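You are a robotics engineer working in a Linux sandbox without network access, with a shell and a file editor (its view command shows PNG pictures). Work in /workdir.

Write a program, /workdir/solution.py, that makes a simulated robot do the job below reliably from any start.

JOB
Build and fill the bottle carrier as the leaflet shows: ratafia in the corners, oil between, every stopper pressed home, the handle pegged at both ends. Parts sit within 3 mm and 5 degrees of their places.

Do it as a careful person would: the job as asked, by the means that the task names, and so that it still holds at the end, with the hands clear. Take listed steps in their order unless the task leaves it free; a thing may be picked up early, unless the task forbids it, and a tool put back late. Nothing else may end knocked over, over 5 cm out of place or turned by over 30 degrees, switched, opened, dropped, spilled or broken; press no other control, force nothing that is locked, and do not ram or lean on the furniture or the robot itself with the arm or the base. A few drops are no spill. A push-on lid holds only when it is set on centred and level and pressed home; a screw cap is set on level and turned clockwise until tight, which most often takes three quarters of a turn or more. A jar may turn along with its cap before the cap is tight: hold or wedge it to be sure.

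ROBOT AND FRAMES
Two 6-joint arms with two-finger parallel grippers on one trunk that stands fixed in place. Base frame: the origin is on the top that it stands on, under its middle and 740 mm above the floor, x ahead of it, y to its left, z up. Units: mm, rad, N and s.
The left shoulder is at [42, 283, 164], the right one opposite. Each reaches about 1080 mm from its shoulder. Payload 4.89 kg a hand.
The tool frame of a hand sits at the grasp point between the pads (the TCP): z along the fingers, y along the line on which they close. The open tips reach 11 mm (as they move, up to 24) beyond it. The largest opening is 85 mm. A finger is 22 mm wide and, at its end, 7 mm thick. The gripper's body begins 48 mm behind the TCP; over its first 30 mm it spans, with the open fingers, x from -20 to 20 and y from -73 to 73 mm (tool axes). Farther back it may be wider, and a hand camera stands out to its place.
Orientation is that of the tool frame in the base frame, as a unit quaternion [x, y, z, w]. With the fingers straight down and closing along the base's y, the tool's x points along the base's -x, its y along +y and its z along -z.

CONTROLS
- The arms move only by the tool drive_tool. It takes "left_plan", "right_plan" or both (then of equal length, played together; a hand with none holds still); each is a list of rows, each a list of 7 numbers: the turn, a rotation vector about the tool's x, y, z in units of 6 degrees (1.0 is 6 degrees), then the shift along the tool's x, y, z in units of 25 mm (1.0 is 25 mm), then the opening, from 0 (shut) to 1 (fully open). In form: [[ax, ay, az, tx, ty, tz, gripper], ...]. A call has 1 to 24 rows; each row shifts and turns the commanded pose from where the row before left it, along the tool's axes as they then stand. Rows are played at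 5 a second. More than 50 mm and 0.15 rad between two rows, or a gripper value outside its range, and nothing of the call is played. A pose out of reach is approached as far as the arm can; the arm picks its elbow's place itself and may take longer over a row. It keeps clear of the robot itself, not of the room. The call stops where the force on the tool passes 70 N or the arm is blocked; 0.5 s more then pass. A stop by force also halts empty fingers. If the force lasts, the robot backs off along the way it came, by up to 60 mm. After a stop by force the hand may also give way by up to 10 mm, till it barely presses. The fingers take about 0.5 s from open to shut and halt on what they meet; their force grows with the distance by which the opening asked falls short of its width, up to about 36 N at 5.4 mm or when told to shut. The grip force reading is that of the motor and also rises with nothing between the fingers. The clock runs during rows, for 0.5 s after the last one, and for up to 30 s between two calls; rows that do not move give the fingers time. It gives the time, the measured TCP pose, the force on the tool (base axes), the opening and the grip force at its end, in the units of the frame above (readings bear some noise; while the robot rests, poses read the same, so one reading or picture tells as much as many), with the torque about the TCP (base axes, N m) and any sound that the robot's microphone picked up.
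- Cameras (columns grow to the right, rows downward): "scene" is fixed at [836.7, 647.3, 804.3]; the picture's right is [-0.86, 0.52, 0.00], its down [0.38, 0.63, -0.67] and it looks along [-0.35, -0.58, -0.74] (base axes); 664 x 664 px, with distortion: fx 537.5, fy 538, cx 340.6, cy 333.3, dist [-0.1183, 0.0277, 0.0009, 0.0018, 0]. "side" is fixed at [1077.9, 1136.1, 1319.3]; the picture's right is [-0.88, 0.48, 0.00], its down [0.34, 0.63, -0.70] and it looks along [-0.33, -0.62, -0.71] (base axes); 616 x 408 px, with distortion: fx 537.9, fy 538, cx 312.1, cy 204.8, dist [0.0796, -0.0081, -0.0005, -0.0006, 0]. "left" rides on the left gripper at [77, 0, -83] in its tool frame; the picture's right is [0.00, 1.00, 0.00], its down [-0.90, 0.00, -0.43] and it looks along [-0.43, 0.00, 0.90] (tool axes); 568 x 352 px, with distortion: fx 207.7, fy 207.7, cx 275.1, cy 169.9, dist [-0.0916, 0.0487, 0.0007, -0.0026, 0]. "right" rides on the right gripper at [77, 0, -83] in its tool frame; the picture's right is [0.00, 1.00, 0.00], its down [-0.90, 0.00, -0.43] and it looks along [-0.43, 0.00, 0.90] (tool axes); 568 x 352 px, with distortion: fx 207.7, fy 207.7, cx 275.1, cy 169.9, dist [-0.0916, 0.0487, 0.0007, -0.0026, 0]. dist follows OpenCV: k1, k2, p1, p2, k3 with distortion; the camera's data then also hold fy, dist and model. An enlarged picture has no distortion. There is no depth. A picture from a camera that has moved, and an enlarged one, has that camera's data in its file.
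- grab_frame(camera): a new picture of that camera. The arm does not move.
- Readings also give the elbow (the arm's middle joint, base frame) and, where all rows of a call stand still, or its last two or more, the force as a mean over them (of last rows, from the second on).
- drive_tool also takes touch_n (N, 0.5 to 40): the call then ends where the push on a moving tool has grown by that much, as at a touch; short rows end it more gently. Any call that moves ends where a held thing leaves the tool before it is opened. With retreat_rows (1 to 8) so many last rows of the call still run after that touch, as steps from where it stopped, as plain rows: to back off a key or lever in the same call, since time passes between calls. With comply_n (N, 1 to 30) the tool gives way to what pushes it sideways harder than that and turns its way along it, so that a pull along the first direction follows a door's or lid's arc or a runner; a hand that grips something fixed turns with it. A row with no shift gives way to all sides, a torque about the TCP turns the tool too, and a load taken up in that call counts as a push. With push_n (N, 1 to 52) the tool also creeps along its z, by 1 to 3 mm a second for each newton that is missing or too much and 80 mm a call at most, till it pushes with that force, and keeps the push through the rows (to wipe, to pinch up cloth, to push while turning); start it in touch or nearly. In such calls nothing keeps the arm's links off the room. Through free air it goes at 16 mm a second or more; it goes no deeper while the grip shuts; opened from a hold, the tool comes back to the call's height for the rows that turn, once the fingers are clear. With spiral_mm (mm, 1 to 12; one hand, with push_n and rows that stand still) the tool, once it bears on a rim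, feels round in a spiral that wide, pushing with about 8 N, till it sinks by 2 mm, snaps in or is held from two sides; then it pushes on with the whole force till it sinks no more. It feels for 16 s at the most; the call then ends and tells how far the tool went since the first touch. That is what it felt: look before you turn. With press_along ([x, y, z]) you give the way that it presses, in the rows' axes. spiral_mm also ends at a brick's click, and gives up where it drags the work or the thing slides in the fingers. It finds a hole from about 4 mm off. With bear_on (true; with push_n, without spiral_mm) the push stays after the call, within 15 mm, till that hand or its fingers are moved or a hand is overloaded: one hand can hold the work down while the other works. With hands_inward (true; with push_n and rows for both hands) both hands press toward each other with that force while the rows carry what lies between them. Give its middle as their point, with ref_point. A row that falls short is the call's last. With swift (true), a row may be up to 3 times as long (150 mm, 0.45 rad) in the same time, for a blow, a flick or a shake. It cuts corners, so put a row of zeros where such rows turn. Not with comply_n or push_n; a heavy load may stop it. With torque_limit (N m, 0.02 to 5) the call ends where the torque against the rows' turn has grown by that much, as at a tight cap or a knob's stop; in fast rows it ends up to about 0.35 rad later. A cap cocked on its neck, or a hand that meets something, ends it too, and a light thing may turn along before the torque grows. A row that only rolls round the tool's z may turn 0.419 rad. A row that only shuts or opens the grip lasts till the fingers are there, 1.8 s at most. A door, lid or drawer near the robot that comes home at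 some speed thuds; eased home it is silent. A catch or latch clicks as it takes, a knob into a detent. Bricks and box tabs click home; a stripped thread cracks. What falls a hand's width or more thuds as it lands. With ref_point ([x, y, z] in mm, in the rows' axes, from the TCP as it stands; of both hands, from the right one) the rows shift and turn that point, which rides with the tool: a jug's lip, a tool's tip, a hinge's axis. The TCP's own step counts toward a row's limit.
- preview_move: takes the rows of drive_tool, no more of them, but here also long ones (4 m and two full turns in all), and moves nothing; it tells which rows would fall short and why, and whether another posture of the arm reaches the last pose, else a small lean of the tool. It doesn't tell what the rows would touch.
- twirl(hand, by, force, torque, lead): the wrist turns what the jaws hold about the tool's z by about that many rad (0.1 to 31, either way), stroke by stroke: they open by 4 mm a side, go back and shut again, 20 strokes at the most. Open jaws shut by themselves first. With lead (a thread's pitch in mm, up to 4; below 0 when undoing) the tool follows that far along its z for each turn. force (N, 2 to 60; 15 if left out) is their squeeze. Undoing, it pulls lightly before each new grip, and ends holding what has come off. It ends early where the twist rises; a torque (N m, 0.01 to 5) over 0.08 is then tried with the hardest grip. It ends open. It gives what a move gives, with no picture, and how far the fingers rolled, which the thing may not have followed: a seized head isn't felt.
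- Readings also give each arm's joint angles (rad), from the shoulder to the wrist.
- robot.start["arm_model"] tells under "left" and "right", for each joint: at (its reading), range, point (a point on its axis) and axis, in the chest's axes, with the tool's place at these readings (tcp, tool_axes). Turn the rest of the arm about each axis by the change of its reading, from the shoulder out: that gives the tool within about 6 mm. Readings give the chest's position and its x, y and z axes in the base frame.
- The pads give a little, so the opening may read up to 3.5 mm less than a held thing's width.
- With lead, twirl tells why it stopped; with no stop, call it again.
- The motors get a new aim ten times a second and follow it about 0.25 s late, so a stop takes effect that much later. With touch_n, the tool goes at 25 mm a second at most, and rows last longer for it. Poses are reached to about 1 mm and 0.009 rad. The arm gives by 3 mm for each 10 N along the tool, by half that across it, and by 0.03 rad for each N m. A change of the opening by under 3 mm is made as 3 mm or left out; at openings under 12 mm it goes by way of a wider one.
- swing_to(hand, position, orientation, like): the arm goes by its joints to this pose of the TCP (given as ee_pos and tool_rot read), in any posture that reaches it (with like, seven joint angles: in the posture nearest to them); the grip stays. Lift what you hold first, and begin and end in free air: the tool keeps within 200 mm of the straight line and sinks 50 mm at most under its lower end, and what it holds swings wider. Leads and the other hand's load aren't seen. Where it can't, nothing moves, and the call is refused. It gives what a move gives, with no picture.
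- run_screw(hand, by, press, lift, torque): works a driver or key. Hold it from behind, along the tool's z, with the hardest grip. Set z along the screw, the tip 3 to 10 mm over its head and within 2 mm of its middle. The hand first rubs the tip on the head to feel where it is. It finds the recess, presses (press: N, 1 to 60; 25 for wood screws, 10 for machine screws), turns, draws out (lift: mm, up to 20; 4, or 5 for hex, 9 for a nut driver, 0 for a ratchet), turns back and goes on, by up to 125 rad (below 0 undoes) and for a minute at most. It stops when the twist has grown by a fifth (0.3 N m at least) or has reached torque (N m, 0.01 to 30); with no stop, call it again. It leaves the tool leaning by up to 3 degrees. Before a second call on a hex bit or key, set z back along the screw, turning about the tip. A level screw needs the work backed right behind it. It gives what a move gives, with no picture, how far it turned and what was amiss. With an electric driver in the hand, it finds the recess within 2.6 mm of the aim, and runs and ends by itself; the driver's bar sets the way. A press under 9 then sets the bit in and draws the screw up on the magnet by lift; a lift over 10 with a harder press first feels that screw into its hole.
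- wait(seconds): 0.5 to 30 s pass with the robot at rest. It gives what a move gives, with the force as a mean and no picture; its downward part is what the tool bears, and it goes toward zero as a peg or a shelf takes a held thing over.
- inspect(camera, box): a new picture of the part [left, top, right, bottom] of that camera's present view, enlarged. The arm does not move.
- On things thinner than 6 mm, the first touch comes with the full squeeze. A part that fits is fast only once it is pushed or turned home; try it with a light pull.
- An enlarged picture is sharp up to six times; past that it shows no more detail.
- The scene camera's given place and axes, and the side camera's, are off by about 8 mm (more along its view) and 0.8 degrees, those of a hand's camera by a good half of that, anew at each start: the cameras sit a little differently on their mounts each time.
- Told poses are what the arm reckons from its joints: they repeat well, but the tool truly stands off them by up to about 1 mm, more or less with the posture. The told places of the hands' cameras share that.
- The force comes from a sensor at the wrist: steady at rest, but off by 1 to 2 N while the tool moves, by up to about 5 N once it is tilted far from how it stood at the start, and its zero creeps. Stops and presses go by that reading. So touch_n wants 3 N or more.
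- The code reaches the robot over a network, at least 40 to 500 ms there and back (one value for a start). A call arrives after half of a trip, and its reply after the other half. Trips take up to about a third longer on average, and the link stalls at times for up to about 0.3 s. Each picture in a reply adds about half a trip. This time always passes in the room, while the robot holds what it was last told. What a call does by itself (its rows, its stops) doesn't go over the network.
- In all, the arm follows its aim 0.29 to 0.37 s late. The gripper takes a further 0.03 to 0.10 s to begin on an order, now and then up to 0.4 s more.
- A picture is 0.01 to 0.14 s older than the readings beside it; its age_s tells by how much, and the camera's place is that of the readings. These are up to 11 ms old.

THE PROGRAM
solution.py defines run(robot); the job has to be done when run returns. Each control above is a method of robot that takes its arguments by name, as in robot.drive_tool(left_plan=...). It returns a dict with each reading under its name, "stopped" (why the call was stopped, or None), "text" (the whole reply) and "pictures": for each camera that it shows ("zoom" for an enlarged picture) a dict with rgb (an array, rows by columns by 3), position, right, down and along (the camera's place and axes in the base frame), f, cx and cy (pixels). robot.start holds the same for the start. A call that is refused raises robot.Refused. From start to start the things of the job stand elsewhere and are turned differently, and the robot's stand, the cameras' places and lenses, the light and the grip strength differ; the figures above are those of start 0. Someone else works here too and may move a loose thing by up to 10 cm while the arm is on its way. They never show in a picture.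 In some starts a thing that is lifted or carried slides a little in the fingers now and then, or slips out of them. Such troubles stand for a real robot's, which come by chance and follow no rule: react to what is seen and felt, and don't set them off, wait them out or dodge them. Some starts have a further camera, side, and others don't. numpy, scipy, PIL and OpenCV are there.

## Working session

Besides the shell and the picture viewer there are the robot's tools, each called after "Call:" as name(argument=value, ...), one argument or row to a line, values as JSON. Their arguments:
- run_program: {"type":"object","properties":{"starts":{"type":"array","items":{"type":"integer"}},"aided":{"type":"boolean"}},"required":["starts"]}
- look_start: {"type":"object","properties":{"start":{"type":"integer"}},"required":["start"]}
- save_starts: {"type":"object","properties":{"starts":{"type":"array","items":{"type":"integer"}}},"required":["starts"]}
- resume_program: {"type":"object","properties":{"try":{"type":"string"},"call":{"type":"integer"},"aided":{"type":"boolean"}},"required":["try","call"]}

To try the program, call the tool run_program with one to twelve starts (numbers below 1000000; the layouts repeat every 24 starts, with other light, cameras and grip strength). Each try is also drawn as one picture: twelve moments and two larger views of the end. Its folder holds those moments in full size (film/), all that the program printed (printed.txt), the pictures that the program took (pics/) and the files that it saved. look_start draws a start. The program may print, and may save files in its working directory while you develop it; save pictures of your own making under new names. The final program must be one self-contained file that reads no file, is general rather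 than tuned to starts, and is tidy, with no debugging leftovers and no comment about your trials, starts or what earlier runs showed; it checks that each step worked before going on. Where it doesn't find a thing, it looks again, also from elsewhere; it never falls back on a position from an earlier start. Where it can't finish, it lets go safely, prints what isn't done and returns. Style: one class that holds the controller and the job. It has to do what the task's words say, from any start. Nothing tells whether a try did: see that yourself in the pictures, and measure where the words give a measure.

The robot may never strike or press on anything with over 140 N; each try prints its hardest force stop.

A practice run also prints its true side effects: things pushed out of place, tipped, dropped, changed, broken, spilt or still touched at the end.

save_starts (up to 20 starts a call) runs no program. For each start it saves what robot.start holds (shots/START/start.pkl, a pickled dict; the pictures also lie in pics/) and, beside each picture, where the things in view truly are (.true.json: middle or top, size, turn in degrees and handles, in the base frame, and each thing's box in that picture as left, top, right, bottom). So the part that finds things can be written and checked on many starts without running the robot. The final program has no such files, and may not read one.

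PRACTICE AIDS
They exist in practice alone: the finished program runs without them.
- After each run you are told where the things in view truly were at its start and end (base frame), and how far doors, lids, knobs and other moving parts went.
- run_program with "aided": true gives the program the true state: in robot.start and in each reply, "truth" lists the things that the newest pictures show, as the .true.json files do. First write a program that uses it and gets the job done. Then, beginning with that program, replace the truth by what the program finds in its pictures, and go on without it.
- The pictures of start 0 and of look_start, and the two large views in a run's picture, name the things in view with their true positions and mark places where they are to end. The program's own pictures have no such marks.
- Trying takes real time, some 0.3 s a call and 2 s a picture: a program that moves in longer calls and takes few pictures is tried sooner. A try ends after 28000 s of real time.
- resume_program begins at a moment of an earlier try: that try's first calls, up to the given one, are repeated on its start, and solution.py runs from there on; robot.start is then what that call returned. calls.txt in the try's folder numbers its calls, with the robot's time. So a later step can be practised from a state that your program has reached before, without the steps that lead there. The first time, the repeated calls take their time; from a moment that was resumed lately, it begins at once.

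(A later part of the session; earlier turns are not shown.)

```bash
cd /workdir && cat dev/p4_*.py dev/p5_*.py
```

```text
# ---------------------------------------------------------------- searching the table

TABLE = np.array([[-60.0, -600.0], [740.0, 600.0]])


def level_grid(corners, z, pitch):
    return np.stack(np.meshgrid(*(np.arange(a, b, pitch) for a, b in corners.T), [z], indexing="ij"), -1)[:, :, 0]


def tints(view):
    """A picture's colours as log ratios to the bare table's, which is the greenest large area in it."""
    if not hasattr(view, "tints"):
        logs = np.log(view.rgb.astype(np.float32) + 8)
        pixels = project(view, level_grid(TABLE, 0, 8))
        colours = sample(logs, pixels)[in_picture(view, pixels)]
        warmth = colours[:, 0] - colours[:, 1]
        view.tints = logs - np.median(colours[abs(warmth - np.percentile(warmth, 20)) < 0.06], axis=0)
    return view.tints


def colours_at(views, points):
    """How light, how warm and how yellow most of the views show the points."""
    layers = []
    for view in views:
        pixels = project(view, points)
        covered = np.zeros(view.rgb.shape[:2], np.uint8)
        for frame, half, _ in view.blockers:
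            corners = apply(frame, np.array(list(np.ndindex(2, 2, 2))) * 2 * half - half)
            if apply(inv(view.pose), corners)[:, 2].min() > 5:
                cv2.fillConvexPoly(covered, cv2.convexHull(project(view, corners).astype(np.int32)), 1)
        seen = in_picture(view, pixels) & (sample(covered, pixels) == 0)
        layers.append(np.where(seen[..., None], sample(tints(view), pixels), np.inf))
    layers = np.sort(np.stack(layers, -1))
    count = np.isfinite(layers).sum(axis=-1, keepdims=True)
    middle = sum(np.take_along_axis(layers, k, -1) for k in (np.maximum(count - 1, 0) // 2, count // 2)) / 2
    red, green, blue = np.moveaxis(np.nan_to_num(middle[..., 0], posinf=0), -1, 0)
    return Bag(light=red, warm=red - green, yellow=green - blue)


def ramp(value, low, high):
    return np.clip((value - low) / (high - low), 0, 1)


def pale_wood(c):
    return np.maximum(c.light + c.warm, -0.2) * ramp(c.yellow, 0.7, 0.45) * ramp(c.warm, 0.0, 0.25)


def brown(c):
    return 2.2 * np.clip(c.warm, 0, 0.42) * ramp(c.light, 0.7, 0.5) * ramp(c.yellow, 0.5, 0.3)


def paper(c):
    return ramp(c.light, 0.1, 0.6) * ramp(c.warm, 0.4, 0.3) * ramp(c.yellow, 0.4, 0.2)


def lightness(c):
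    return np.clip(c.light, -2, 0.3) + 2


def dots(*corners, count=12):
    """Points along the path through the corners."""
    corners = np.array(corners, float)
    return np.vstack([np.linspace(a, b, count, endpoint=len(corners) == 2) for a, b in zip(corners, corners[1:])])


def outline_dots(x, y, count=8):
    return dots((x, y), (-x, y), (-x, -y), (x, -y), (x, y), count=count)


def arc(radius, start=0.0, length=2 * np.pi):
    angles = start + np.linspace(0, length, 10, endpoint=False)
    return radius * np.c_[np.cos(angles), np.sin(angles)]


def half_arcs(radius):
    return [arc(radius, k * np.pi / 2, np.pi) for k in range(4)]


def sign(colour, z, base, period, on, off, pitch=2.0):
    """How a part whose origin is at height base shows at height z: spots with the colour, and spots without."""
    return Bag(colour=colour, z=z, base=base, period=period, on=on, off=off, pitch=pitch)


def bar_sign(z, base, half, gap):
    on = [dots((0, 0), (s * (half - 24), 0), count=6) for s in SIDES]
    on += [dots((s * (half - 22), 0), (s * (half - 3), 0), count=5) for s in SIDES]
    off = [dots((-half, s * gap), (half, s * gap)) for s in SIDES]
    off.append(np.vstack([dots((s * (half + 6), 0), (s * (half + 13), 0), count=3) for s in SIDES]))
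    return sign(pale_wood, z, base, np.pi, on, off)


SIGNS = {
    "leaflet": sign(paper, 4, 0, 2 * np.pi, [dots((-7, 0), (-7, s * 202)) for s in SIDES],
                    [dots((7, -200), (7, 200), count=20)] + [dots((-5, s * 218), (-20, s * 232), count=4) for s in SIDES], 4),
    "carrier": sign(pale_wood, RIM, 0, np.pi, [outline_dots(81, 54.5)], [outline_dots(92, 65.5)]),
    "handle": bar_sign(176, 12, 92, 20),
    "long divider": bar_sign(60, 12, 76, 10),
    "short divider": bar_sign(60, 12, 50, 10),
    "cork": sign(pale_wood, 34, 6, 0, [arc(4), arc(10)], half_arcs(19)),
    "bottle": sign(lightness, BOTTLE_HEIGHT - 1, 0, 0, half_arcs(10.5), [arc(2), arc(5.5)], 1.5),
    "peg": sign(brown, 12, 9, 2 * np.pi, [outline_dots(6, 6, 2), dots((11, 0), (25, 0), count=5)],
                [dots((15, 10), (30, 10), (38, 0), (30, -10), (15, -10), count=3),
                 dots((8, 16), (-16, 16), (-16, -16), (8, -16), count=4)], 1.5),
}


def table_top(views):
    """The outline of the table, as far as the views show it."""
    grid = level_grid(TABLE, 0, 6)
    colours = colours_at(views, grid)
    bare = (colours.warm < 0.08) & (abs(colours.yellow) < 0.12) & (abs(colours.light) < 0.6) & (colours.light != 0)
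    return cv2.convexHull(grid[ndimage.binary_opening(bare, iterations=3)][:, :2].astype(np.float32))


def within(outline, point):
    """How far a point lies inside an outline."""
    return cv2.pointPolygonTest(outline, (float(point[0]), float(point[1])), True)


def spots(kind, views, corners, table, known, most):
    """The poses on the table, outside of the known blocks, at which the views look most like a part."""
    look = SIGNS[kind]
    grid = level_grid(corners, look.z, look.pitch)
    plan = look.colour(colours_at(views, grid)).astype(np.float32)
    on_table = cv2.fillConvexPoly(np.zeros(plan.shape, np.uint8), ((table - corners[0]) / look.pitch).astype(np.int32)[..., ::-1], 1)
    anchors = np.argwhere((plan > 0.3) & (on_table > 0))
    reach = max(np.linalg.norm(region, axis=1).max() for region in look.on) / look.pitch
    rows = []
    for yaw in np.linspace(0, look.period, int(look.period * reach / 1.3) + 1, endpoint=False):
        regions = [np.round(region @ turn(Z * yaw)[:2, :2].T / look.pitch).astype(int) for region in look.on + look.off]
        middles, weakest, strongest = anchors - regions[0][0], np.full(len(anchors), np.inf), np.zeros(len(anchors))
        for k, region in enumerate(regions):
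            cells = middles[:, None] + region
            mean = plan.take(cells[..., 0] * plan.shape[1] + cells[..., 1], mode="clip").mean(axis=1)
            weakest, strongest = (np.minimum(weakest, mean), strongest) if k < len(look.on) else (weakest, np.maximum(strongest, mean))
            keep = weakest - strongest > 0.3
            middles, weakest, strongest = middles[keep], weakest[keep], strongest[keep]
        rows.append(np.c_[corners[0] + middles * look.pitch, np.full(len(middles), yaw), weakest - strongest])
    rows, found = np.vstack(rows), []
    while len(rows) and len(found) < most:
        x, y, yaw, score = rows[rows[:, 3].argmax()]
        rows = rows[np.hypot(rows[:, 0] - x, rows[:, 1] - y) > 24]
        if within(table, (x, y)) > 5 and distance_to(known, np.array([[x, y, z] for z in (4, 30, 60)])).min() > 5:
            found.append((flat(x, y, yaw, look.base), score))
    return found


def holds_oil(views, bottle):
    points = apply(bottle, level_grid(np.array([[-6, -6], [7, 7]]), 75, 3))
    return np.median(colours_at(views, points).yellow) > 0.5


def best_views(views, pose, most=5):
    """The views that show a place from nearest by."""
    point = pose[:3, 3] + Z * 40
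    showing = [view for view in views if in_picture(view, project(view, point), 15)
               and not hidden(view.pose[:3, 3], point[None], view.blockers)[0]]
    return sorted(showing, key=lambda view: np.linalg.norm(view.pose[:3, 3] - point))[:most]


def find(kind, views, corners, table, known, most):
    """The poses of up to so many parts of a kind, the likeliest first."""
    found = []
    for pose, score in spots(kind, views, corners, table, known, most + 3):
        seen_in = best_views(views, pose)
        if seen_in:
            spin = 4 * DEG * (SIGNS[kind].period > 0) * (1 + 2 * (kind == "peg"))
            result = fit(SHAPES[kind], pose, seen_in, [6, 6, 0, 0, 0, spin], blockers=known, budget=600)
            if result.share > (0.4 if kind == "leaflet" else 0.58) and score * result.share > 0.28:
                found.append((score * result.share, result.pose))
    return [pose for _, pose in sorted(found, key=lambda item: -item[0])[:most]]


# ---------------------------------------------------------------- the controller and the job

OPEN = 85.0
HIGH = 430.0
WIDE_BOX, PADS_BOX = (85, 0, 465, 235), (145, 150, 405, 311)
TRIES = 4
# Where a part's tip tries to enter, in rounds with a new look before each.
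OFFSETS = np.array([[(0, 0), (0, 0), (0.5, 0), (-0.5, 0), (0, 0.5)], [(0, 0), (0, -0.5), (0.9, 0.4), (-0.9, -0.4), (-0.4, 0.9)],
                    [(0.4, -0.9), (1.4, 0), (-1.4, 0), (0, 1.3), (0, -1.3)]])
HOLDERS = {"long divider": "rack", "short divider": "rack", "cork": "tray", "handle": "stand"}


class Trouble(Exception):
    """A step did not work out."""


class CarrierJob:
    def __init__(self, robot):
        self.robot = robot
        self.read = robot.start
        chest = shift(*robot.start["chest position"])
        chest[:3, :3] = np.array(robot.start["chest axes"], float).T
        self.arms = {hand: self.arm_from(robot.start["arm_model"][hand], chest) for hand in HANDS}
        self.aim = {hand: self.tool(hand) for hand in HANDS}
        self.jaws = {hand: OPEN for hand in HANDS}
        self.load = {hand: None for hand in HANDS}
        self.mount = {hand: CAMERA.copy() for hand in HANDS}
        self.lens = {hand: robot.start["pictures"][hand] for hand in HANDS}
        self.told_mount = {hand: [inv(self.tool(hand)) @ camera_pose(self.lens[hand])] for hand in HANDS}
        self.skins = {}
        self.things = []
        self.walls = WALLS + FAR_WALLS[1:]
        self.table = None
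        self.carrier = None
        self.seats = seats()
        self.pegged = False

    # ------------------------------------------------------------ readings

    @staticmethod
    def arm_from(model, chest):
        tool = shift(*model["tcp"])
        tool[:3, :3] = Rotation.from_matrix(np.array(model["tool_axes"], float).T).as_matrix()
        spheres = arm_spheres(model)
        return Bag(at=np.array(model["at"], float), range=np.array(model["range"], float), tool=chest @ tool,
                   points=apply(chest, model["point"]), axes=unit(np.array(model["axis"], float) @ chest[:3, :3].T),
                   links=spheres[:, 0].astype(int), middles=apply(chest, spheres[:, 1:4]), radii=spheres[:, 4])

    def tool(self, hand):
        pose = shift(*self.read[hand + "_ee_pos"])
        pose[:3, :3] = Rotation.from_quat(self.read[hand + "_tool_rot"]).as_matrix()
        return pose

    def angles(self, hand):
        return np.array(self.read[hand + "_joint angles"], float)

    def force(self, hand):
        return np.array(self.read[hand + "_force"], float)

    def width(self, hand):
        return max(self.read[hand + "_width"], 0.0)

    @staticmethod
    def other(hand):
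        return HANDS[hand == HANDS[0]]

    def all_of(self, kind, where=None):
        return [t for t in self.things if t.kind == kind and where in (None, t.where)]

    # ------------------------------------------------------------ keeping clear

    def blocks_of(self, *kinds):
        return [b for t in self.things if t.kind in kinds for b in placed(t.pose, SHAPES[t.kind].blocks)]

    def obstacles(self, skip=()):
        things = [t for t in self.things if t.where != "hand" and not any(t is s for s in skip)]
        return POST + self.walls + [b for t in things for b in placed(t.pose, SHAPES[t.kind].blocks)]

    def spheres(self, hand, angles):
        """The middles and radii of the spheres round an arm, the hand's last."""
        arm = self.arms[hand]
        poses = link_poses(arm, angles)
        links = poses[arm.links]
        middles = (links[:, :3, :3] @ arm.middles[..., None])[..., 0] + links[:, :3, 3]
        middles = np.vstack([middles, apply(poses[-1] @ arm.tool, HAND_SPHERES[:, :3])])
        return middles, np.r_[arm.radii, HAND_SPHERES[:, 3]]

    def hand_skin(self, width):
        if round(width) not in self.skins:
            self.skins[round(width)] = skin(hand_blocks(round(width)) + CAMERA_BODY, 11)
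        return self.skins[round(width)]

    def clearance(self, hand, pose, angles, blocks, width, carried=None, rival=None):
        """How near the hand, what it carries and the arm come to the blocks, the table and the other arm."""
        if angles is None:
            return -np.inf
        points = apply(pose, self.hand_skin(width))
        room = points[:, 2].min() + 6
        if carried is not None:
            points = np.vstack([points, apply(pose, carried)])
        middle = points.mean(axis=0)
        reach = np.linalg.norm(points - middle, axis=1).max() + 40
        near = [b for b in blocks if np.linalg.norm(b[0][:3, 3] - middle) < reach + np.linalg.norm(b[1])]
        room = min(room, distance_to(near, points).min()) if near else room
        middles, radii = self.spheres(hand, angles)
        links = slice(0, -len(HAND_SPHERES))
        room = min(room, (distance_to(blocks, middles[links]) - radii[links]).min() - 2)
        own = slice(0, np.sum(self.arms[hand].links <= 1))
        last = slice(-len(HAND_SPHERES) - 6, None)
        gaps = np.linalg.norm(middles[own, None] - middles[last], axis=2) - radii[own, None] - radii[last]
        room = min(room, gaps.min())
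        if rival is not None:
            gaps = np.linalg.norm(middles[:, None] - rival[0], axis=2) - radii[:, None] - rival[1]
            room = min(room, gaps.min() - 12)
        return room

    def posture(self, hand, pose):
        """The joint angles for a pose, whichever way the wrist has to turn to get there."""
        arm = self.arms[hand]
        seed = arm.at.copy()
        seed[-1] += wrap(heading_of(pose) - heading_of(arm.tool)) * np.sign(arm.axes[-1, 2])
        return follow(arm, seed, pose, unwind=True)

    def room(self, hand, poses, width, blocks, carried=None, rival=None, enough=-np.inf):
        """The least clearance at poses that follow closely on one another."""
        angles, least = self.posture(hand, poses[0]), np.inf
        for pose in poses:
            angles = None if angles is None else follow(self.arms[hand], angles, pose)
            least = min(least, self.clearance(hand, pose, angles, blocks, width, carried, rival))
            if least <= enough:
                break
        return least

    def carried(self, hand):
        thing = self.load[hand]
        return None if thing is None else apply(thing.grip, SHAPES[thing.kind].skin)

    def rival(self, hand):
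        return self.spheres(self.other(hand), self.angles(self.other(hand)))

    def ways(self, hand, goal):
        """Corner poses of ways to the goal, the shortest first. Longer stretches pass above the bottles."""
        start, carried = self.aim[hand], self.carried(hand)
        at = lambda pose, z: shift(z=z - pose[2, 3]) @ pose
        floor = (apart(start, goal) > 40) * (150 + (25 if carried is None else max(25, carried[:, 2].max())))
        heights = [z for z in (start[2, 3], goal[2, 3], floor + 1, 220, 290, 360, HIGH, HIGH + 70) if z > max(floor, 60)]
        heights.sort(key=lambda z: abs(z - start[2, 3]) + abs(z - goal[2, 3]) - z / 100)
        ways = [[start, at(start, max(start[2, 3], floor)), at(goal, max(goal[2, 3], floor)), goal]]
        ways += [[start, at(start, z), at(goal, z), goal] for z in heights]
        return ways + [[start, at(start, z), at(self.home(hand), z), at(goal, z), goal] for z in heights if z > 280]

    def rows_along(self, hand, way):
        """The pose and the joint angles for each row of a way; the angles are None where it is out of reach."""
        arm, angles = self.arms[hand], self.angles(hand)
        pace = (30, 0.11) if self.load[hand] else (48, 0.14)
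        for a, b in zip(way, way[1:]):
            end = self.posture(hand, b)
            if end is None:
                yield b, None
            if not np.allclose(a, b):
                spin = (end[-1] - angles[-1]) * np.sign(arm.axes[-1, 2])
                laps = round((spin - wrap(heading_of(b) - heading_of(a))) / (2 * np.pi))
                for pose in line(a, b, *pace, laps=laps, ease=True):
                    angles = follow(arm, angles, pose)
                    yield pose, angles

    def route(self, hand, goal, rival):
        """The rows' poses on a clear way to the goal, or None."""
        start, blocks, carried = self.aim[hand], self.obstacles(), self.carried(hand)
        room = lambda pose, angles: self.clearance(hand, pose, angles, blocks, self.jaws[hand], carried, rival)
        ends = [(start, room(start, self.angles(hand))), (goal, room(goal, self.posture(hand, goal)))]
        if ends[1][1] < 0:
            return None
        for margin in (15, 4):
            for way in self.ways(hand, goal):
                poses = []
                for pose, angles in self.rows_along(hand, way):
                    tight = min(there - 2 + np.linalg.norm(pose[:3, 3] - end[:3, 3]) / 40 for end, there in ends)
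                    if angles is None or room(pose, angles) < min(margin, tight):
                        break
                    poses.append(pose)
                else:
                    return poses or [goal]
        return None

    # ------------------------------------------------------------ moving

    def drive(self, hand, poses, width=None, **options):
        """Plays the poses as rows; returns why the robot stopped, or None."""
        self.jaws[hand] = self.jaws[hand] if width is None else width
        for first in range(0, len(poses), 24):
            chain = [self.aim[hand]] + poses[first:first + 24]
            steps = [step_of(inv(a) @ b) for a, b in zip(chain, chain[1:])]
            rows = [np.r_[s[3:] / (6 * DEG), s[:3] / 25, self.jaws[hand] / OPEN].tolist() for s in steps]
            self.read = self.call("drive_tool", **{hand + "_plan": rows}, **options)
            stopped = self.read["stopped"]
            self.aim[hand] = self.tool(hand) if stopped else chain[-1]
            if stopped and "row's line" in stopped:
                way = unit(chain[-1][:3, 3] - chain[0][:3, 3])
                self.aim[hand] = shift(*way * (way @ (self.tool(hand) - chain[0])[:3, 3])) @ chain[0]
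            self.check_loads()
            if stopped:
                return stopped
        return None

    def call(self, control, **arguments):
        try:
            return getattr(self.robot, control)(**arguments)
        except self.robot.Refused as refusal:
            raise Trouble(f"{control} was refused: {refusal}") from None

    def check_loads(self):
        """Notices a part that has left the fingers."""
        for hand, thing in self.load.items():
            if thing and self.width(hand) < HANDLING[thing.kind].thick / 2:
                thing.where, self.load[hand] = "fixed" if thing is self.carrier else "lost", None
                self.things = [t for t in self.things if t.where != "lost"]
                raise Trouble(f"the {thing.kind} slipped out of the fingers")

    def move(self, hand, goal, width=None, pace=25.0):
        """A straight move that ends at rest in free air."""
        self.glide(hand, line(self.aim[hand], goal, pace, 0.11, ease=True), width)

    def glide(self, hand, poses, width=None):
        stopped = self.drive(hand, poses + poses[-1:], width)
        error = step_of(inv(self.aim[hand]) @ self.tool(hand))
        astray = np.linalg.norm(error[:3]) + 100 * np.linalg.norm(error[3:])
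        self.aim[hand] = self.aim[hand] @ nudge(error * (1.0 if astray > 2.5 else 0.3))
        if stopped or astray > 15:
            raise Trouble(f"the {hand} hand did not get where it was sent: {stopped}")

    def home(self, hand):
        base = self.arms[hand].points[0]
        return hand_pose([base[0] + 380, base[1] * 2 / 3, HIGH])

    def travel(self, hand, goal):
        """Takes the hand to the goal round everything known; the other hand makes way if it must."""
        poses = self.route(hand, goal, self.rival(hand))
        if not poses and self.route(hand, goal, None):
            self.park(self.other(hand))
            poses = self.route(hand, goal, self.rival(hand))
        if not poses:
            raise Trouble(f"no clear way for the {hand} hand")
        self.glide(hand, poses)

    def park(self, hand):
        poses = self.route(hand, self.home(hand), self.rival(hand))
        if poses and len(poses) > 1:
            self.glide(hand, poses)

    def set_jaws(self, hand, width):
        self.drive(hand, [self.aim[hand]] * 3, width)

    def settle(self, hand, goal, tolerance=0.6, tip=(0, 0, 0), back=Z):
        """Corrects the aim until a point of the tool really stands as it would at the goal.

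        The joints stick on small steps, so each correction comes in anew from a little way back.
        """
        for _ in range(4):
            miss = apply(goal, tip) - apply(self.tool(hand), tip)
            twist = step_of(inv(self.tool(hand)) @ goal)[3:]
            twist *= abs(twist) > np.array([0.45, 0.45, 0.22]) * DEG
            if np.linalg.norm(miss - 0.7 * back * (back @ miss)) < tolerance and not twist.any():
                return
            gain = 1.0 if np.linalg.norm(miss) > 1.5 else 0.7
            aim = shift(*miss * gain) @ self.aim[hand] @ shift(*tip) @ turn(twist * 0.8) @ shift(*-np.array(tip))
            if self.drive(hand, line(self.aim[hand], shift(*back * 5) @ aim, 10, 0.05) + [shift(*back * 2) @ aim, aim, aim]):
                raise Trouble(f"the {hand} hand was stopped while it was aiming")

    def feel(self, hand, way, force, pace=4.0):
        """Moves by the way (base axes) until the push has grown by the force; returns whether it did."""
        stopped = self.drive(hand, line(self.aim[hand], shift(*way) @ self.aim[hand], pace), touch_n=force)
        return stopped is not None

    # ------------------------------------------------------------ looking

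    def camera(self, hand):
        return self.tool(hand) @ self.mount[hand]

    def snap(self, hand, box):
        """An enlarged picture of a part of the hand camera's view."""
        picture = self.call("inspect", camera=hand, box=[int(round(v)) for v in box])["pictures"]["zoom"]
        told = camera_pose(picture)
        self.told_mount[hand].append(inv(self.tool(hand)) @ told)
        usual = CAMERA @ nudge(np.median([step_of(inv(CAMERA) @ m) for m in self.told_mount[hand]], axis=0))
        tool = told @ inv(usual)
        blockers = placed(tool, hand_blocks(self.width(hand) - 2.4 * bool(self.load[hand])))
        blockers += placed(self.tool(self.other(hand)), hand_blocks(self.width(self.other(hand))) + CAMERA_BODY)
        for side in HANDS:
            upper = np.flatnonzero(self.arms[side].links <= 1)[::2]
            middles, radii = self.spheres(side, self.angles(side))
            blockers += [(shift(*middles[k]), np.full(3, 0.85 * radii[k]), False) for k in upper]
        view = make_view(picture, tool @ self.mount[hand], blockers)
        view.hand, view.tool = hand, tool
        return view

    def look(self, hand, points, border=8.0):
        """A picture that just holds the points, with a border (mm) round them."""
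        lens = self.lens[hand]
        local = apply(inv(self.camera(hand)), points)
        local[:, 2] = np.maximum(local[:, 2], 20)
        rays = np.vstack([local + [x, y, 0] for x in (-border, border) for y in (-border, border)])
        rays = np.clip(rays[:, :2] / rays[:, 2:], -1.6, 1.6)
        k1, k2 = lens.get("dist", np.zeros(2))[:2]
        square = (rays ** 2).sum(axis=1, keepdims=True)
        pixels = rays * (1 + k1 * square + k2 * square ** 2) * lens["f"] + [lens["cx"], lens["cy"]]
        size = np.array(lens["rgb"].shape[1::-1], float)
        low, high = np.clip(pixels.min(axis=0), 0, size), np.clip(pixels.max(axis=0), 0, size)
        half = size / 2 * np.clip(((high - low) / size).max(), 1 / 5, 1)
        middle = np.clip((low + high) / 2, half, size - half)
        return self.snap(hand, np.r_[middle - half, middle + half])

    def facing(self, hand, point, distance, heading, lean, above=0.15):
        """The tool's pose from which the camera sees the point at that distance, just above its middle."""
        pose = hand_pose([0, 0, 0], heading, lean)
        camera = pose @ self.mount[hand]
        return shift(*(point - camera[:3, :3] @ unit(Z - Y * above) * distance - camera[:3, 3])) @ pose
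```

```bash
cd /workdir && sed -n 1,260p dev/p6_*.py
```

```text
    # ------------------------------------------------------------ finding the things

    def scan(self, spots_and_headings, pad_views=None):
        """Wide pictures from high above the table, by each empty hand in turn on its own side."""
        views = []
        for hand, side in zip(HANDS, SIDES):
            if self.load[hand]:
                continue
            self.park(self.other(hand))
            for x, y, heading in spots_and_headings:
                poses = self.route(hand, hand_pose([x, side * y, HIGH], side * heading * DEG), self.rival(hand))
                if poses:
                    self.glide(hand, poses, OPEN)
                    views.append(self.snap(hand, WIDE_BOX))
                    if pad_views is not None and y > 200:
                        pad_views.append(self.snap(hand, PADS_BOX))
            self.park(hand)
        return views

    def calibrate_cameras(self, views, pad_views):
        """Finds how each camera really sits on its hand."""
        own = lambda some, hand: [view for view in some if view.hand == hand]
        for view in pad_views:
            view.blockers = []
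        for hand in HANDS:
            for view in own(pad_views, hand):
                view.pose = CAMERA
            self.mount[hand] = inv(fit(PADS, np.eye(4), own(pad_views, hand), [13, 13, 13, 0, 0, 0]).pose) @ CAMERA
        for view in views + pad_views:
            view.pose = view.tool @ self.mount[view.hand]
        for carrier, _ in spots("carrier", views, TABLE, table_top(views), POST, 2):
            mounts = {hand: calibrate(self.mount[hand], own(pad_views, hand), own(views, hand), carrier) for hand in HANDS}
            if all(mount is not None for mount in mounts.values()):
                self.mount = mounts
                return True
        return False

    def take_stock(self, views):
        """Renews the list of things from wide pictures; returns whether all that is needed is there."""
        self.table = table_top(views) if self.table is None else self.table
        bases = [b for arm in self.arms.values() for b in placed(flat(*arm.points[0][:2]), [drum(85, 0, 100)])]
        for kind in ("leaflet", "carrier"):
            for pose in find(kind, views, TABLE, self.table, POST + bases, 1):
                if not self.all_of(kind):
                    self.things.append(Bag(kind=kind, pose=pose, where="fixed"))
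                for thing in self.all_of(kind, "fixed"):
                    change = yaw_of(pose) - yaw_of(thing.pose)
                    self.place(thing, pose @ turn(Z * (wrap(change, SIGNS[kind].period) - change)))
            for view in views:
                view.blockers += self.blocks_of("leaflet")
        if not self.all_of("leaflet") or not self.all_of("carrier"):
            return False
        self.carrier = self.all_of("carrier")[0]
        self.walls = WALLS if abs(yaw_of(self.all_of("leaflet")[0].pose)) < np.pi / 2 else FAR_WALLS
        old = [t for t in self.things if t.where == "table"]
        self.things = [t for t in self.things if t.where != "table"]
        complete = True
        for kind in ("handle", "long divider", "short divider", "cork", "bottle", "peg"):
            needed = sum(seat.kind == kind for seat in self.seats) - len(self.all_of(kind))
            known = self.obstacles(skip=self.all_of(HOLDERS.get(kind))) + bases
            poses = find(kind, views, TABLE, self.table, known, needed) if needed else []
            for pose in poses:
                self.things.append(Bag(kind=kind, pose=pose, where="table", oil=kind == "bottle" and holds_oil(views, pose)))
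            for pose in poses if kind in HOLDERS else ():
                if all(apart(pose, holder.pose) > 10 for holder in self.all_of(HOLDERS[kind])):
                    self.things.append(Bag(kind=HOLDERS[kind], pose=flat(*pose[:2, 3], yaw_of(pose)), where="fixed"))
            unseen = [t for t in old if t.kind == kind and all(apart(t.pose, pose) > 15 for pose in poses)]
            self.things += unseen[:needed - len(poses)]
            complete &= len(self.all_of(kind)) == sum(seat.kind == kind for seat in self.seats)
        return complete

    def survey(self):
        """Looks the whole table over, and again from other places if something is missing."""
        first = self.carrier is None
        pad_views = [] if first else None
        views = self.scan([(440, 280, h) for h in (120, 0, -120)] + [(440, 130, h) for h in (-179, -60, 60)], pad_views)
        calibrated = not first or self.calibrate_cameras(views, pad_views)
        if calibrated and self.take_stock(views):
            return
        x = 330 if self.carrier is None else np.clip(self.carrier.pose[0, 3] + 70, 270, 540)
        views += self.scan([(x, 110, h) for h in (90, -30, -150)] + [(x, 260, h) for h in (-170, -50, 70)])
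        if calibrated or self.calibrate_cameras(views, pad_views):
            self.take_stock(views)
        if self.carrier is None:
            raise Trouble("the carrier or the leaflet was not found")

    def place(self, thing, pose):
        """Notes a thing's new pose; what sits in the carrier goes with it."""
        for inside in self.things if thing is self.carrier else ():
            if inside.where == "carrier":
                inside.pose = pose @ inv(thing.pose) @ inside.pose
        thing.pose = pose

    def in_the_way(self, thing):
        """The blocks that may hide a thing."""
        held = [b for hand in HANDS if self.load[hand] and self.load[hand] is not thing
                for b in placed(self.tool(hand) @ self.load[hand].grip, SHAPES[self.load[hand].kind].blocks)]
        return self.obstacles(skip=[thing]) + held

    def measure(self, hand, thing, span=None, view=None):
        """Fits a thing to a close picture; it must be about where it was expected."""
        part = SHAPES[thing.kind]
        view = view or self.look(hand, apply(thing.pose, part.skin), 12)
        span = HANDLING[thing.kind].loose if span is None else span
        result = fit(part, thing.pose, [view], span, blockers=self.in_the_way(thing))
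        if result.share < 0.5 or result.count < 20:
            self.things = [t for t in self.things if t is not thing or t.where != "table"]
            raise Trouble(f"the {thing.kind} is not where it should be")
        self.place(thing, result.pose)

    def measure_grip(self, hand, views):
        """Fits the held part to pictures."""
        thing, tool = self.load[hand], self.tool(hand)
        part, span = SHAPES[thing.kind], HANDLING[thing.kind].held
        pinch = apply(inv(thing.grip), [0, 0, tip_reach(self.width(hand)) - 10])
        across = apply(inv(thing.grip), Y) - apply(inv(thing.grip), 0 * Y)
        if not span[5]:
            thing.grip = thing.grip @ turn(Z * np.arctan2(-across[0], across[1]))
        result = fit(part, tool @ thing.grip, views, span, pivot=pinch, blockers=self.obstacles())
        if result.share < 0.45 or result.count < 20:
            raise Trouble(f"the {thing.kind} was not seen in the fingers")
        thing.grip = inv(tool) @ result.pose

    # ------------------------------------------------------------ taking

    def ease_of(self, hand, pose, width, skip, way, carried=None):
        """How good a pose is, with the straight way from it: ample room first, then a natural posture."""
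        poses = [shift(*way * t) @ pose for t in (1, 0.6, 0.3, 0)]
        room = self.room(hand, poses, width, self.obstacles(skip), carried, enough=1.0)
        if room <= 1.0:
            return -np.inf
        base, wrist = abs(self.posture(hand, pose)[[0, -1]])
        return 10 * min(room, 14) ** 0.5 - 1.5 * wrist - 6 * base - 40 * max(wrist - 2.75, 0) - 10 * tilt_of(pose)

    def best_grasp(self, hand, thing, pose, grasps=None):
        """The ease of the best grasp on a thing at that pose, and the grasp."""
        way = HANDLING[thing.kind]
        options = [(self.ease_of(hand, pose @ grasp, way.opening, [thing], Z * way.hover) - 0.1 * k * (way.thick < 6), k, grasp)
                   for k, grasp in enumerate(grasps or way.grasps)]
        return max(options)[::2]

    def best_target(self, hand, grip, seat):
        """The ease of the best way round in which the hand puts a part into its seat, and that place."""
        way, pose = HANDLING[seat.kind], self.carrier.pose @ seat.pose
        back = -36 * pose[:3, 0] if seat.kind == "peg" else 60 * Z
        skip = [self.bottle_under(seat)] if seat.kind == "cork" else []
        options = [(self.ease_of(hand, pose @ spin @ inv(grip), way.thick + 8, skip, back), k, seat.pose @ spin)
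                   for k, spin in enumerate(way.turns)]
        return max(options)[::2]

    def bottle_under(self, seat):
        return next(s.part for s in self.seats if s.kind == "bottle" and apart(s.pose, seat.pose) < 1)

    def suiting(self, seat):
        return [thing for thing in self.all_of(seat.kind, "table") if thing.oil == seat.oil]

    def choose(self, seat):
        """The hand, the part and the grasp that serve a seat best, or None."""
        options = []
        for thing in self.suiting(seat):
            for hand in HANDS:
                ease, grasp = self.best_grasp(hand, thing, thing.pose)
                if ease > -np.inf:
                    options.append((ease + self.best_target(hand, inv(grasp), seat)[0], len(options), hand, thing, grasp))
        return max(options)[2:] if options and max(options)[0] > -np.inf else None

    def pick(self, hand, thing, grasp):
        """Looks at a thing once more, takes it and lifts it clear."""
        way = HANDLING[thing.kind]
        if self.jaws[hand] != way.opening:
            self.set_jaws(hand, way.opening)
        self.travel(hand, shift(z=way.hover) @ thing.pose @ grasp)
        self.measure(hand, thing)
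        goal = thing.pose @ grasp
        self.move(hand, shift(z=32) @ goal)
        self.settle(hand, shift(z=32) @ goal, 0.8)
        if self.feel(hand, -Z * 32, 6, 5):
            raise Trouble(f"the fingers met something on the way to the {thing.kind}")
        self.settle(hand, goal, 0.8)
        grip = inv(self.tool(hand)) @ thing.pose
        self.set_jaws(hand, 0)
        if not -4.2 < self.width(hand) - way.thick < 2.5:
            self.set_jaws(hand, way.opening)
            raise Trouble(f"the fingers did not close on the {thing.kind}")
        thing.grip = shift(y=-(grip @ grasp)[1, 3]) @ grip
        thing.where, self.load[hand] = "hand", thing
        self.move(hand, shift(z=35) @ self.aim[hand], pace=12)

    def let_go(self, hand, where, width, back):
        """Opens the fingers and draws them back."""
        thing, self.load[hand] = self.load[hand], None
        thing.where = where
        self.place(thing, self.tool(hand) @ thing.grip)
        self.set_jaws(hand, width)
        self.move(hand, shift(*back) @ self.aim[hand], pace=15)

    # ------------------------------------------------------------ making room

    def free_places(self, thing, yaws, margin):
        """Poses on the bare table, the nearest to the thing's own first."""
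        blocks, points = self.obstacles([thing]), SHAPES[thing.kind].skin
        points = points[::len(points) // 400 + 1]
        arm = np.linalg.norm(points[:, :2], axis=1).max()
        steps = [(x, y, yaw) for x in range(-260, 261, 20) for y in range(-260, 261, 20) for yaw in yaws]
        for x, y, yaw in sorted(steps, key=lambda step: np.hypot(*step[:2]) + arm * abs(step[2])):
            pose = flat(thing.pose[0, 3] + x, thing.pose[1, 3] + y, yaw_of(thing.pose) + yaw, -points[:, 2].min())
            near = [b for b in blocks if apart(b[0], pose) < arm + margin + np.linalg.norm(b[1])]
            if within(self.table, pose[:2, 3]) > arm + 10 and distance_to(near + POST, apply(pose, points)).min() > margin:
                yield pose

    def set_down(self, hand, pose):
        """Puts what the hand holds on the table."""
        thing = self.load[hand]
        way = HANDLING[thing.kind]
        self.travel(hand, shift(z=35) @ pose @ inv(thing.grip))
        self.move(hand, shift(z=8) @ pose @ inv(thing.grip), pace=12)
        self.feel(hand, -Z * 14, 4, 2)
        self.let_go(hand, "fixed" if thing is self.carrier else "table", way.opening, Z * way.hover)
        self.place(thing, flat(*thing.pose[:2, 3], yaw_of(thing.pose), pose[2, 3]))
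        self.measure(hand, thing)

    def relocate(self, thing, grasps, places):
        """Moves a thing to the first of the places that a hand can take it to; returns whether there was one."""
        holds = [(self.best_grasp(hand, thing, thing.pose, [grasp])[0], k, hand, grasp)
                 for k, grasp in enumerate(grasps) for hand in HANDS]
        holds = sorted((hold for hold in holds if hold[0] > -np.inf), reverse=True)
        for pose in places if holds else ():
            for _, _, hand, grasp in holds:
                if self.best_grasp(hand, thing, pose, [grasp])[0] > -np.inf:
                    self.pick(hand, thing, grasp)
                    self.set_down(hand, pose)
                    return True
        return False

    def peg_hands(self, carrier, margin=10):
        """For each hand the peg's seat that it can work at while the other is at the other, or None."""
        tall, low = POST + self.walls + self.blocks_of("leaflet"), POST + self.blocks_of("rack", "tray", "stand")
        grasp = HANDLING["peg"].grasps[0]

        def is_free(hand, place):
            way = [place @ shift(-back, 0, up) @ grasp for back, up in ((0, 0), (36, 0), (45, 60), (60, 150))]
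            return (self.room(hand, way, 30, tall, enough=margin) > margin and abs(self.posture(hand, way[0])[-1]) < 2.9
                    and self.room(hand, way[:2], 30, low, apply(inv(grasp), SHAPES["peg"].skin)) > 2)

        for ends in (self.seats[-2:], self.seats[:-3:-1]):
            if all(is_free(hand, carrier @ seat.pose) for hand, seat in zip(HANDS, ends)):
                left, right = (carrier @ seat.pose @ PEG_PRESS for seat in ends)
                if self.room("left", [left], 0, tall, rival=self.spheres("right", self.posture("right", right))) > margin:
                    return dict(zip(HANDS, ends))
        return None

    def make_room(self):
        """Moves the empty carrier if the hands could not get at its two ends."""
        if not self.peg_hands(self.carrier.pose):
            places = self.free_places(self.carrier, np.arange(-90, 91, 15) * DEG, 12)
            if not self.relocate(self.carrier, HANDLING["carrier"].grasps, (p for p in places if self.peg_hands(p, 20))):
                raise Trouble("there is no room to work at the carrier's ends")

    def bring_to_hand(self, seat):
        """Moves a part that no hand can take as it lies, or a bottle that stands in its way."""
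```

```bash
cd /workdir && sed -n 261,500p dev/p6_*.py; cat dev/lib.py dev/show.py; cat /tmp/t.py /tmp/x_p.py
```

```text
        hands = [hand for hand in HANDS for grasp in HANDLING[seat.kind].grasps[:1] if self.best_target(hand, inv(grasp), seat)[0] > -np.inf]
        for thing in self.suiting(seat):
            if thing.kind == "peg":
                places = self.free_places(thing, np.arange(-180, 180, 30) * DEG, 25)
                handy = (p for p in places if any(self.best_grasp(hand, thing, p)[0] > 15 for hand in hands))
                if hands and self.relocate(thing, PEG_PINCHES, handy):
                    return
        for thing in self.suiting(seat):
            for bottle in sorted(self.all_of("bottle", "table"), key=lambda b: apart(b.pose, thing.pose)):
                away = (p for p in self.free_places(bottle, [0], 40) if apart(p, thing.pose) > 170)
                if 0 < apart(bottle.pose, thing.pose) < 150 and self.relocate(bottle, HANDLING["bottle"].grasps, away):
                    return
        raise Trouble(f"no {seat.kind} was found within reach")

    # ------------------------------------------------------------ putting

    def watch(self, hand, points, normal):
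        """Takes the free hand to where its camera sees the points best, facing along the normal."""
        free, everything = self.other(hand), self.obstacles()
        blocks = self.obstacles(skip=[self.carrier]) + placed(self.tool(hand), hand_blocks(self.width(hand)) + CAMERA_BODY)
        options = []
        for heading in np.arange(-180, 180, 20) * DEG:
            for lean, distance in ((30 * DEG, 340), (15 * DEG, 340), (30 * DEG, 450)):
                pose = self.facing(free, points.mean(axis=0), distance, heading, lean)
                if self.room(free, [pose], OPEN, everything, rival=self.rival(free)) > 20:
                    seen = 1 - hidden((pose @ self.mount[free])[:3, 3], points, blocks).mean()
                    square = min(abs(np.cos(heading) * normal[0] + np.sin(heading) * normal[1]), 0.8)
                    effort = abs(self.posture(free, pose) - self.angles(free)).sum()
                    options.append((3 * seen + 2 * square + lean - distance / 500 - 0.06 * effort, len(options), pose))
        for _, _, pose in sorted(options, reverse=True)[:6]:
            poses = self.route(free, pose, self.rival(free))
            if poses:
                self.glide(free, poses)
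                if self.jaws[free] != OPEN:
                    self.set_jaws(free, OPEN)
                return True
        return False

    def sight(self, hand, watched):
        """Measures the carrier and the part that hangs over it, with the free hand's camera too if it watches."""
        shape, held = SHAPES["carrier"], apply(self.tool(hand), self.carried(hand))
        self.measure(hand, self.carrier)
        views = [self.look(hand, held, 12)]
        if watched:
            view = self.look(self.other(hand), np.vstack([apply(self.carrier.pose, shape.skin), held[held[:, 2] < 150]]), 8)
            span = [3, 3, 2, 0.2 * DEG, 0.2 * DEG, 0.5 * DEG]
            seen = fit(shape, self.carrier.pose, [view], span, (0, 0, RIM), self.in_the_way(self.carrier))
            if seen.share > 0.4 and seen.count > 60:
                view.pose = self.carrier.pose @ inv(seen.pose) @ view.pose
                views.append(view)
        self.measure_grip(hand, views)

    def over(self, hand, target, way):
        """The tool's pose that holds the part that way (base axes) off its place in the carrier."""
        return shift(*way) @ self.carrier.pose @ target @ inv(self.load[hand].grip)

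    def short_of(self, hand, target, back=Z):
        """How far the held part still is from its place."""
        return back @ (self.tool(hand) @ self.load[hand].grip - self.carrier.pose @ target)[:3, 3]

    def slide_in(self, hand, target, back, depth, slack, offsets, tip=(0, 0, 0)):
        """Moves the held part into its place against the direction back; returns whether it got there.

        Where its tip meets the rim, it draws back and tries the next offset.
        """
        across = unit(np.cross(back, (self.carrier.pose @ target)[:3, 1]))
        for first, second in offsets:
            goal = self.over(hand, target, back * (depth + 3) + across * first + np.cross(back, across) * second)
            self.move(hand, goal, pace=8)
            self.settle(hand, goal, 0.4, apply(self.load[hand].grip, tip), back)
            if not self.feel(hand, -back * 8, 4, 1.5) or self.short_of(hand, target, back) < depth - 3:
                self.feel(hand, -back * (self.short_of(hand, target, back) + 3), 6, min(4, depth / 8))
            short = self.short_of(hand, target, back)
            if short < slack:
                return True
            self.move(hand, shift(*back * (depth + 7 - short)) @ self.aim[hand], pace=10)
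        return False

    def put_board(self, hand, seat, target):
        """Slides a divider or the handle down into its grooves."""
        depth = RIM - seat.pose[2, 3]
        self.travel(hand, self.over(hand, target, Z * (depth + 22)))
        ends = SHAPES[seat.kind].skin[SHAPES[seat.kind].skin[:, 2] < 40]
        place = self.carrier.pose @ target
        watched = self.watch(hand, apply(shift(z=depth + 10) @ place, ends), place[:3, 1])
        self.sight(hand, watched)
        for offsets in OFFSETS:
            self.move(hand, self.over(hand, target, Z * (depth + 7)))
            self.sight(hand, watched)
            if self.slide_in(hand, target, Z, depth, 2, offsets):
                return self.let_go(hand, "carrier", HANDLING[seat.kind].thick + 12, Z * 70)
        raise Trouble(f"the {seat.kind} does not go in")

    def put_bottle(self, hand, seat, target):
        for offsets in OFFSETS:
            self.travel(hand, self.over(hand, target, Z * (BOTTLE_HEIGHT + 18)))
            self.sight(hand, False)
            self.move(hand, self.over(hand, target, Z * (BOTTLE_HEIGHT + 8)))
            self.move(hand, self.over(hand, target, Z * (RIM + 6)), pace=15)
            if self.slide_in(hand, target, Z, RIM - FLOOR, 4, 2 * offsets[1:]):
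                return self.let_go(hand, "carrier", 38, Z * 70)
        raise Trouble("the bottle does not go in")

    def put_cork(self, hand, seat, target):
        """Sets a cork into its bottle's mouth."""
        bottle = self.bottle_under(seat)
        on_bottle = lambda: inv(self.carrier.pose) @ flat(*bottle.pose[:2, 3], yaw_of(self.carrier.pose @ target), seat.pose[2, 3])
        for offsets in OFFSETS:
            self.travel(hand, self.over(hand, on_bottle(), Z * (SHANK + 36)))
            view = self.look(hand, np.vstack([apply(self.tool(hand), self.carried(hand)), bottle.pose[:3, 3] + Z * 95]), 14)
            self.measure_grip(hand, [view])
            mouth = fit(MOUTH, flat(*bottle.pose[:2, 3], 0, FLOOR), [view], [5, 5, 0, 0, 0, 0], blockers=self.in_the_way(bottle))
            if mouth.share < 0.5 or mouth.count < 30:
                raise Trouble("the bottle's mouth was not seen")
            bottle.pose = mouth.pose
            if self.slide_in(hand, on_bottle(), Z, SHANK, 5, 1.5 * offsets):
                return self.let_go(hand, "carrier", 36, Z * 24)
        raise Trouble("the cork does not go in")

    def press_cork(self, seat):
        """Presses a cork home with shut fingers and feels how high it stands then."""
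        cork, top = seat.part, seat.pose[2, 3] + CORK_HEIGHT
        hand = min(HANDS, key=lambda h: np.linalg.norm((self.tool(h) - cork.pose)[:3, 3]))
        if self.jaws[hand]:
            self.set_jaws(hand, 0)
        above = hand_pose([*cork.pose[:2, 3], top + tip_reach(0) + 9], heading_of(self.aim[hand]))
        self.travel(hand, above)
        for force in (34, 40):
            self.feel(hand, -Z * 12, 4, 1.5)
            self.feel(hand, -Z * 22, force, 2)
            height = self.tool(hand)[2, 3] - tip_reach(0)
            seat.pressed = abs(height - top) < (2.5 if self.read.get("heard") or force == 40 else 0.4)
            self.move(hand, shift(z=35 if seat.pressed else 0) @ above, pace=12)
            if seat.pressed:
                cork.pose = flat(*cork.pose[:2, 3], 0, seat.pose[2, 3])
                return
        raise Trouble("a cork does not go home")

    def put_peg(self, hand, seat, target):
        """Pushes a peg through its socket and the handle's leg, as far as it goes lightly."""
        outward = lambda: -(self.carrier.pose @ target)[:3, 0]
        self.travel(hand, self.over(hand, target, outward() * 60 + Z * 150))
        self.measure(hand, self.carrier)
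        for offsets in OFFSETS:
            self.travel(hand, self.over(hand, target, outward() * 36))
            place = self.carrier.pose @ target
            view = self.look(hand, np.vstack([apply(self.tool(hand), self.carried(hand)), apply(place, X * 9)]), 10)
            self.measure_grip(hand, [view])
            hole = fit(HOLE, place, [view], [2, 3, 0, 0, 0, 0], blockers=self.in_the_way(self.carrier)[-2:])
            if hole.share < 0.5:
                raise Trouble("the peg's hole was not seen")
            self.place(self.carrier, hole.pose @ inv(target))
            if self.slide_in(hand, target, outward(), PIN_TIP - 9, 6, 1.5 * offsets, X * PIN_TIP):
                return self.let_go(hand, "carrier", 30, outward() * 25 + Z * 10)
        raise Trouble("the peg does not go in")

    def press_pegs(self):
        """Presses both pegs home at once, a hand at each, so that the carrier cannot slide away."""
        ends = self.peg_hands(self.carrier.pose, 4)
        if not ends:
            raise Trouble("the hands cannot get at both pegs")
        inward = {hand: (self.carrier.pose @ seat.pose)[:3, 0] for hand, seat in ends.items()}
        for hand, seat in ends.items():
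            self.set_jaws(hand, 0)
            self.travel(hand, self.carrier.pose @ seat.pose @ shift(-16) @ PEG_PRESS)
        for hand in HANDS:
            self.feel(hand, inward[hand] * 22, 3.5, 1.5)
        for hand in HANDS:
            print('gap', np.linalg.norm(apply(self.tool("left") @ inv(PEG_PRESS), 0 * X) - apply(self.tool("right") @ inv(PEG_PRESS), 0 * X)))
            self.feel(hand, inward[hand] * 24, 34, 2)
        heads = {hand: self.tool(hand) @ inv(PEG_PRESS) for hand in HANDS}
        print('gap', apart(*heads.values()))
        for hand in HANDS:
            self.move(hand, shift(*-inward[hand] * 15) @ self.aim[hand], pace=8)
        self.pegged = abs(apart(*heads.values()) - 2 * (SOCKET_FACE + 9)) < 3
        if not self.pegged:
            raise Trouble("the pegs do not go home")

    # ------------------------------------------------------------ the job

    def fill(self, seat):
        """Puts a part into a seat."""
        while not any(self.load.values()):
            choice = self.choose(seat)
            self.pick(*choice) if choice else self.bring_to_hand(seat)
        hand = next(hand for hand in HANDS if self.load[hand])
        thing = self.load[hand]
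        put = {"bottle": self.put_bottle, "cork": self.put_cork, "peg": self.put_peg}.get(seat.kind, self.put_board)
        put(hand, seat, self.best_target(hand, thing.grip, seat)[1])
        seat.part = thing

    def lift_hands(self):
        """Takes both hands straight up, clear of everything on the table."""
        for hand in HANDS:
            hanging = 0 if self.load[hand] is None else self.carried(hand)[:, 2].max()
            rise = max(290, 200 + hanging) - self.aim[hand][2, 3]
            if rise > 0:
                self.move(hand, shift(z=rise) @ self.aim[hand])

    def build(self):
        """Does what is still to do, in the leaflet's order."""
        if not any(seat.part for seat in self.seats) and not any(self.load.values()):
            self.make_room()
        for seat in self.seats:
            if seat.part is None:
                self.fill(seat)
            if seat.kind == "cork" and not seat.pressed:
                self.press_cork(seat)
        if not self.pegged:
            self.press_pegs()

    def work(self):
        for _ in range(TRIES):
            try:
                self.lift_hands()
                self.survey()
                self.build()
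                break
            except Trouble as trouble:
                print("Trouble:", trouble)
        self.lift_hands()
        for hand in HANDS:
            self.park(hand)


def run(robot):
    CarrierJob(robot).work()
import pickle,sys,time,glob,json
sys.path.insert(0,"/workdir/dev")
for _f in sorted(glob.glob('/workdir/dev/p[1-4]_*.py')): exec(compile(open(_f).read(),_f,'exec'))
_s=open('/workdir/dev/meas.py').read(); exec(_s[_s.index('from mont'):].replace('def edges(','def edges0(').replace('def ray(','def ray0('))
def draw(view,items,z=1,gamma=.8):
    im=cv2.resize((255*(view.rgb[:,:,::-1]/255.)**gamma).astype('u1'),None,fx=z,fy=z,interpolation=cv2.INTER_CUBIC)
    for it in items:
        part,pose=it[:2]; m=match(part,pose,view,2,it[2] if len(it)>2 else ())
        for p,f,o in zip(project(view,apply(pose,m.points)),m.found,m.offset):
            cv2.circle(im,tuple(np.round((p+.5)*z-.5).astype(int).tolist()),1 if z>1.5 else 0,(0,255,0) if f and abs(o)<1.2 else (255,0,255),-1)
    return im
def P3(p): return '(%.1f %.1f %.1f | %.2f tilt %.2f)'%(*p[:3,3],yaw_of(p)/DEG,tilt_of(p)/DEG)
exec(compile(''.join(open(f).read() for f in sorted(glob.glob('/workdir/dev/p[5-7]_*.py'))),'p5','exec'))
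def fake(s):
    return CarrierJob(Bag(start=start(s)))
def views_of(run,mounts=None,pre=''):
    out=[]
    for p in pickle.load(open(f'/workdir/runs/{run}/log.pkl','rb')):
        if not p['name'].startswith(pre): continue
        m=mounts[p['hand']] if mounts else CAMERA
        v=Bag(rgb=cv2.imdecode(p['png'],1),pose=p['tool']@m,f=p['f'],centre=p['centre'],blockers=placed(p['tool'],hand_blocks(max(p['width'],0))),slopes={},hand=p['hand'],tool=p['tool'],name=p['name'],width=p['width'])
        out.append(v)
    return out
from lay import things as truth_of
S8=[0,1,2,10,11,13,15,21]
def survey_views(s):
    M=pickle.load(open('/tmp/mounts.pkl','rb'))
    return views_of(f'008_start{s}',{h:M[s,h][0] for h in HANDS},'survey')

def dev(run):
    return pickle.load(open(glob.glob(f'/workdir/runs/{run}*/dev.pkl')[0],'rb'))
def dview(D,i,pose=None):
    p=D['views'][i]
    return Bag(rgb=cv2.imdecode(p['jpg'],1),pose=p['tool']@D['mount'][p['hand']] if pose is None else pose,f=p['f'],centre=p['centre'],blockers=list(p['blockers']),slopes={},hand=p['hand'],tool=p['tool'],id=i)
def show(run,ks,cols=3,z=1,guess=False):
    D=dev(run); ims=[]
    for k in ks:
        f=D['fits'][k]
        for i,pose in f['views']:
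            im=draw(dview(D,i,pose),[(SHAPES[f['kind']],f['guess' if guess else 'pose'],f['blockers'])],z); cv2.putText(im,f'fit{k} v{i}',(4,14),0,.5,(0,255,255)); ims.append(im)
    mont(ims,cols)

def restore(run):
    D=dev(run); j=CarrierJob.__new__(CarrierJob); vars(j).update(D['job']); j.skins={}; return j
def checkpoint(run,n):
    import zlib
    D=dev(run); j=CarrierJob.__new__(CarrierJob); vars(j).update(pickle.loads(zlib.decompress(D['checks'][n]))); j.skins={}
    j.read={}
    for h in HANDS:
        j.read.update({h+'_ee_pos':j.aim[h][:3,3],h+'_tool_rot':Rotation.from_matrix(j.aim[h][:3,:3]).as_quat(),h+'_width':j.jaws[h],h+'_joint angles':j.posture(h,j.aim[h])})
    return j
exec(open('/workdir/dev/lib.py').read())
ks=[int(a) for a in sys.argv[2:] if a.isdigit()]
o=dict(a.split('=') for a in sys.argv[2:] if '=' in a)
if 'raw' in o:
    D=dev(sys.argv[1]); mont([draw(dview(D,i),[],float(o.get('z',1))) for i in ks],int(o.get('c',3)))
else: show(sys.argv[1],ks,int(o.get('c',3)),float(o.get('z',1)),'guess' in o)
exec(open('/workdir/dev/lib.py').read())
np.set_printoptions(precision=2,suppress=True)
j=checkpoint('020',472)
def why(j,hand,pose,width,skip=()):
    q=j.posture(hand,pose)
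    if q is None: return 'no IK'
    out=[]
    pts=apply(pose,j.hand_skin(width)); m,r=j.spheres(hand,q); L=slice(0,-6)
    for name,bl in [('post',POST),('walls',j.walls)]+[(t.kind,placed(t.pose,SHAPES[t.kind].blocks)) for t in j.things if t.where!='hand' and not any(t is s for s in skip)]:
        a,b=distance_to(bl,pts).min(),(distance_to(bl,m[L])-r[L]).min()-2
        if min(a,b)<10: out.append(f'{name} hand {a:.1f} arm {b:.1f}')
    return f'{q} all {j.clearance(hand,pose,q,j.obstacles(skip),width):.1f} '+'; '.join(out)
seat=j.seats[-1]
peg=j.all_of('peg','table')[0]
for h in HANDS:
    for g in HANDLING['peg'].grasps:
        print(h,'grasp',why(j,h,peg.pose@g,32,[peg]))
        print(h,'put  ',why(j,h,j.carrier.pose@seat.pose@g,26))
        print(h,'put30',why(j,h,j.carrier.pose@seat.pose@shift(-30)@g,26))
def _patch(j):
    j.pegged = False
    for s in j.seats: s.pressed = True
```

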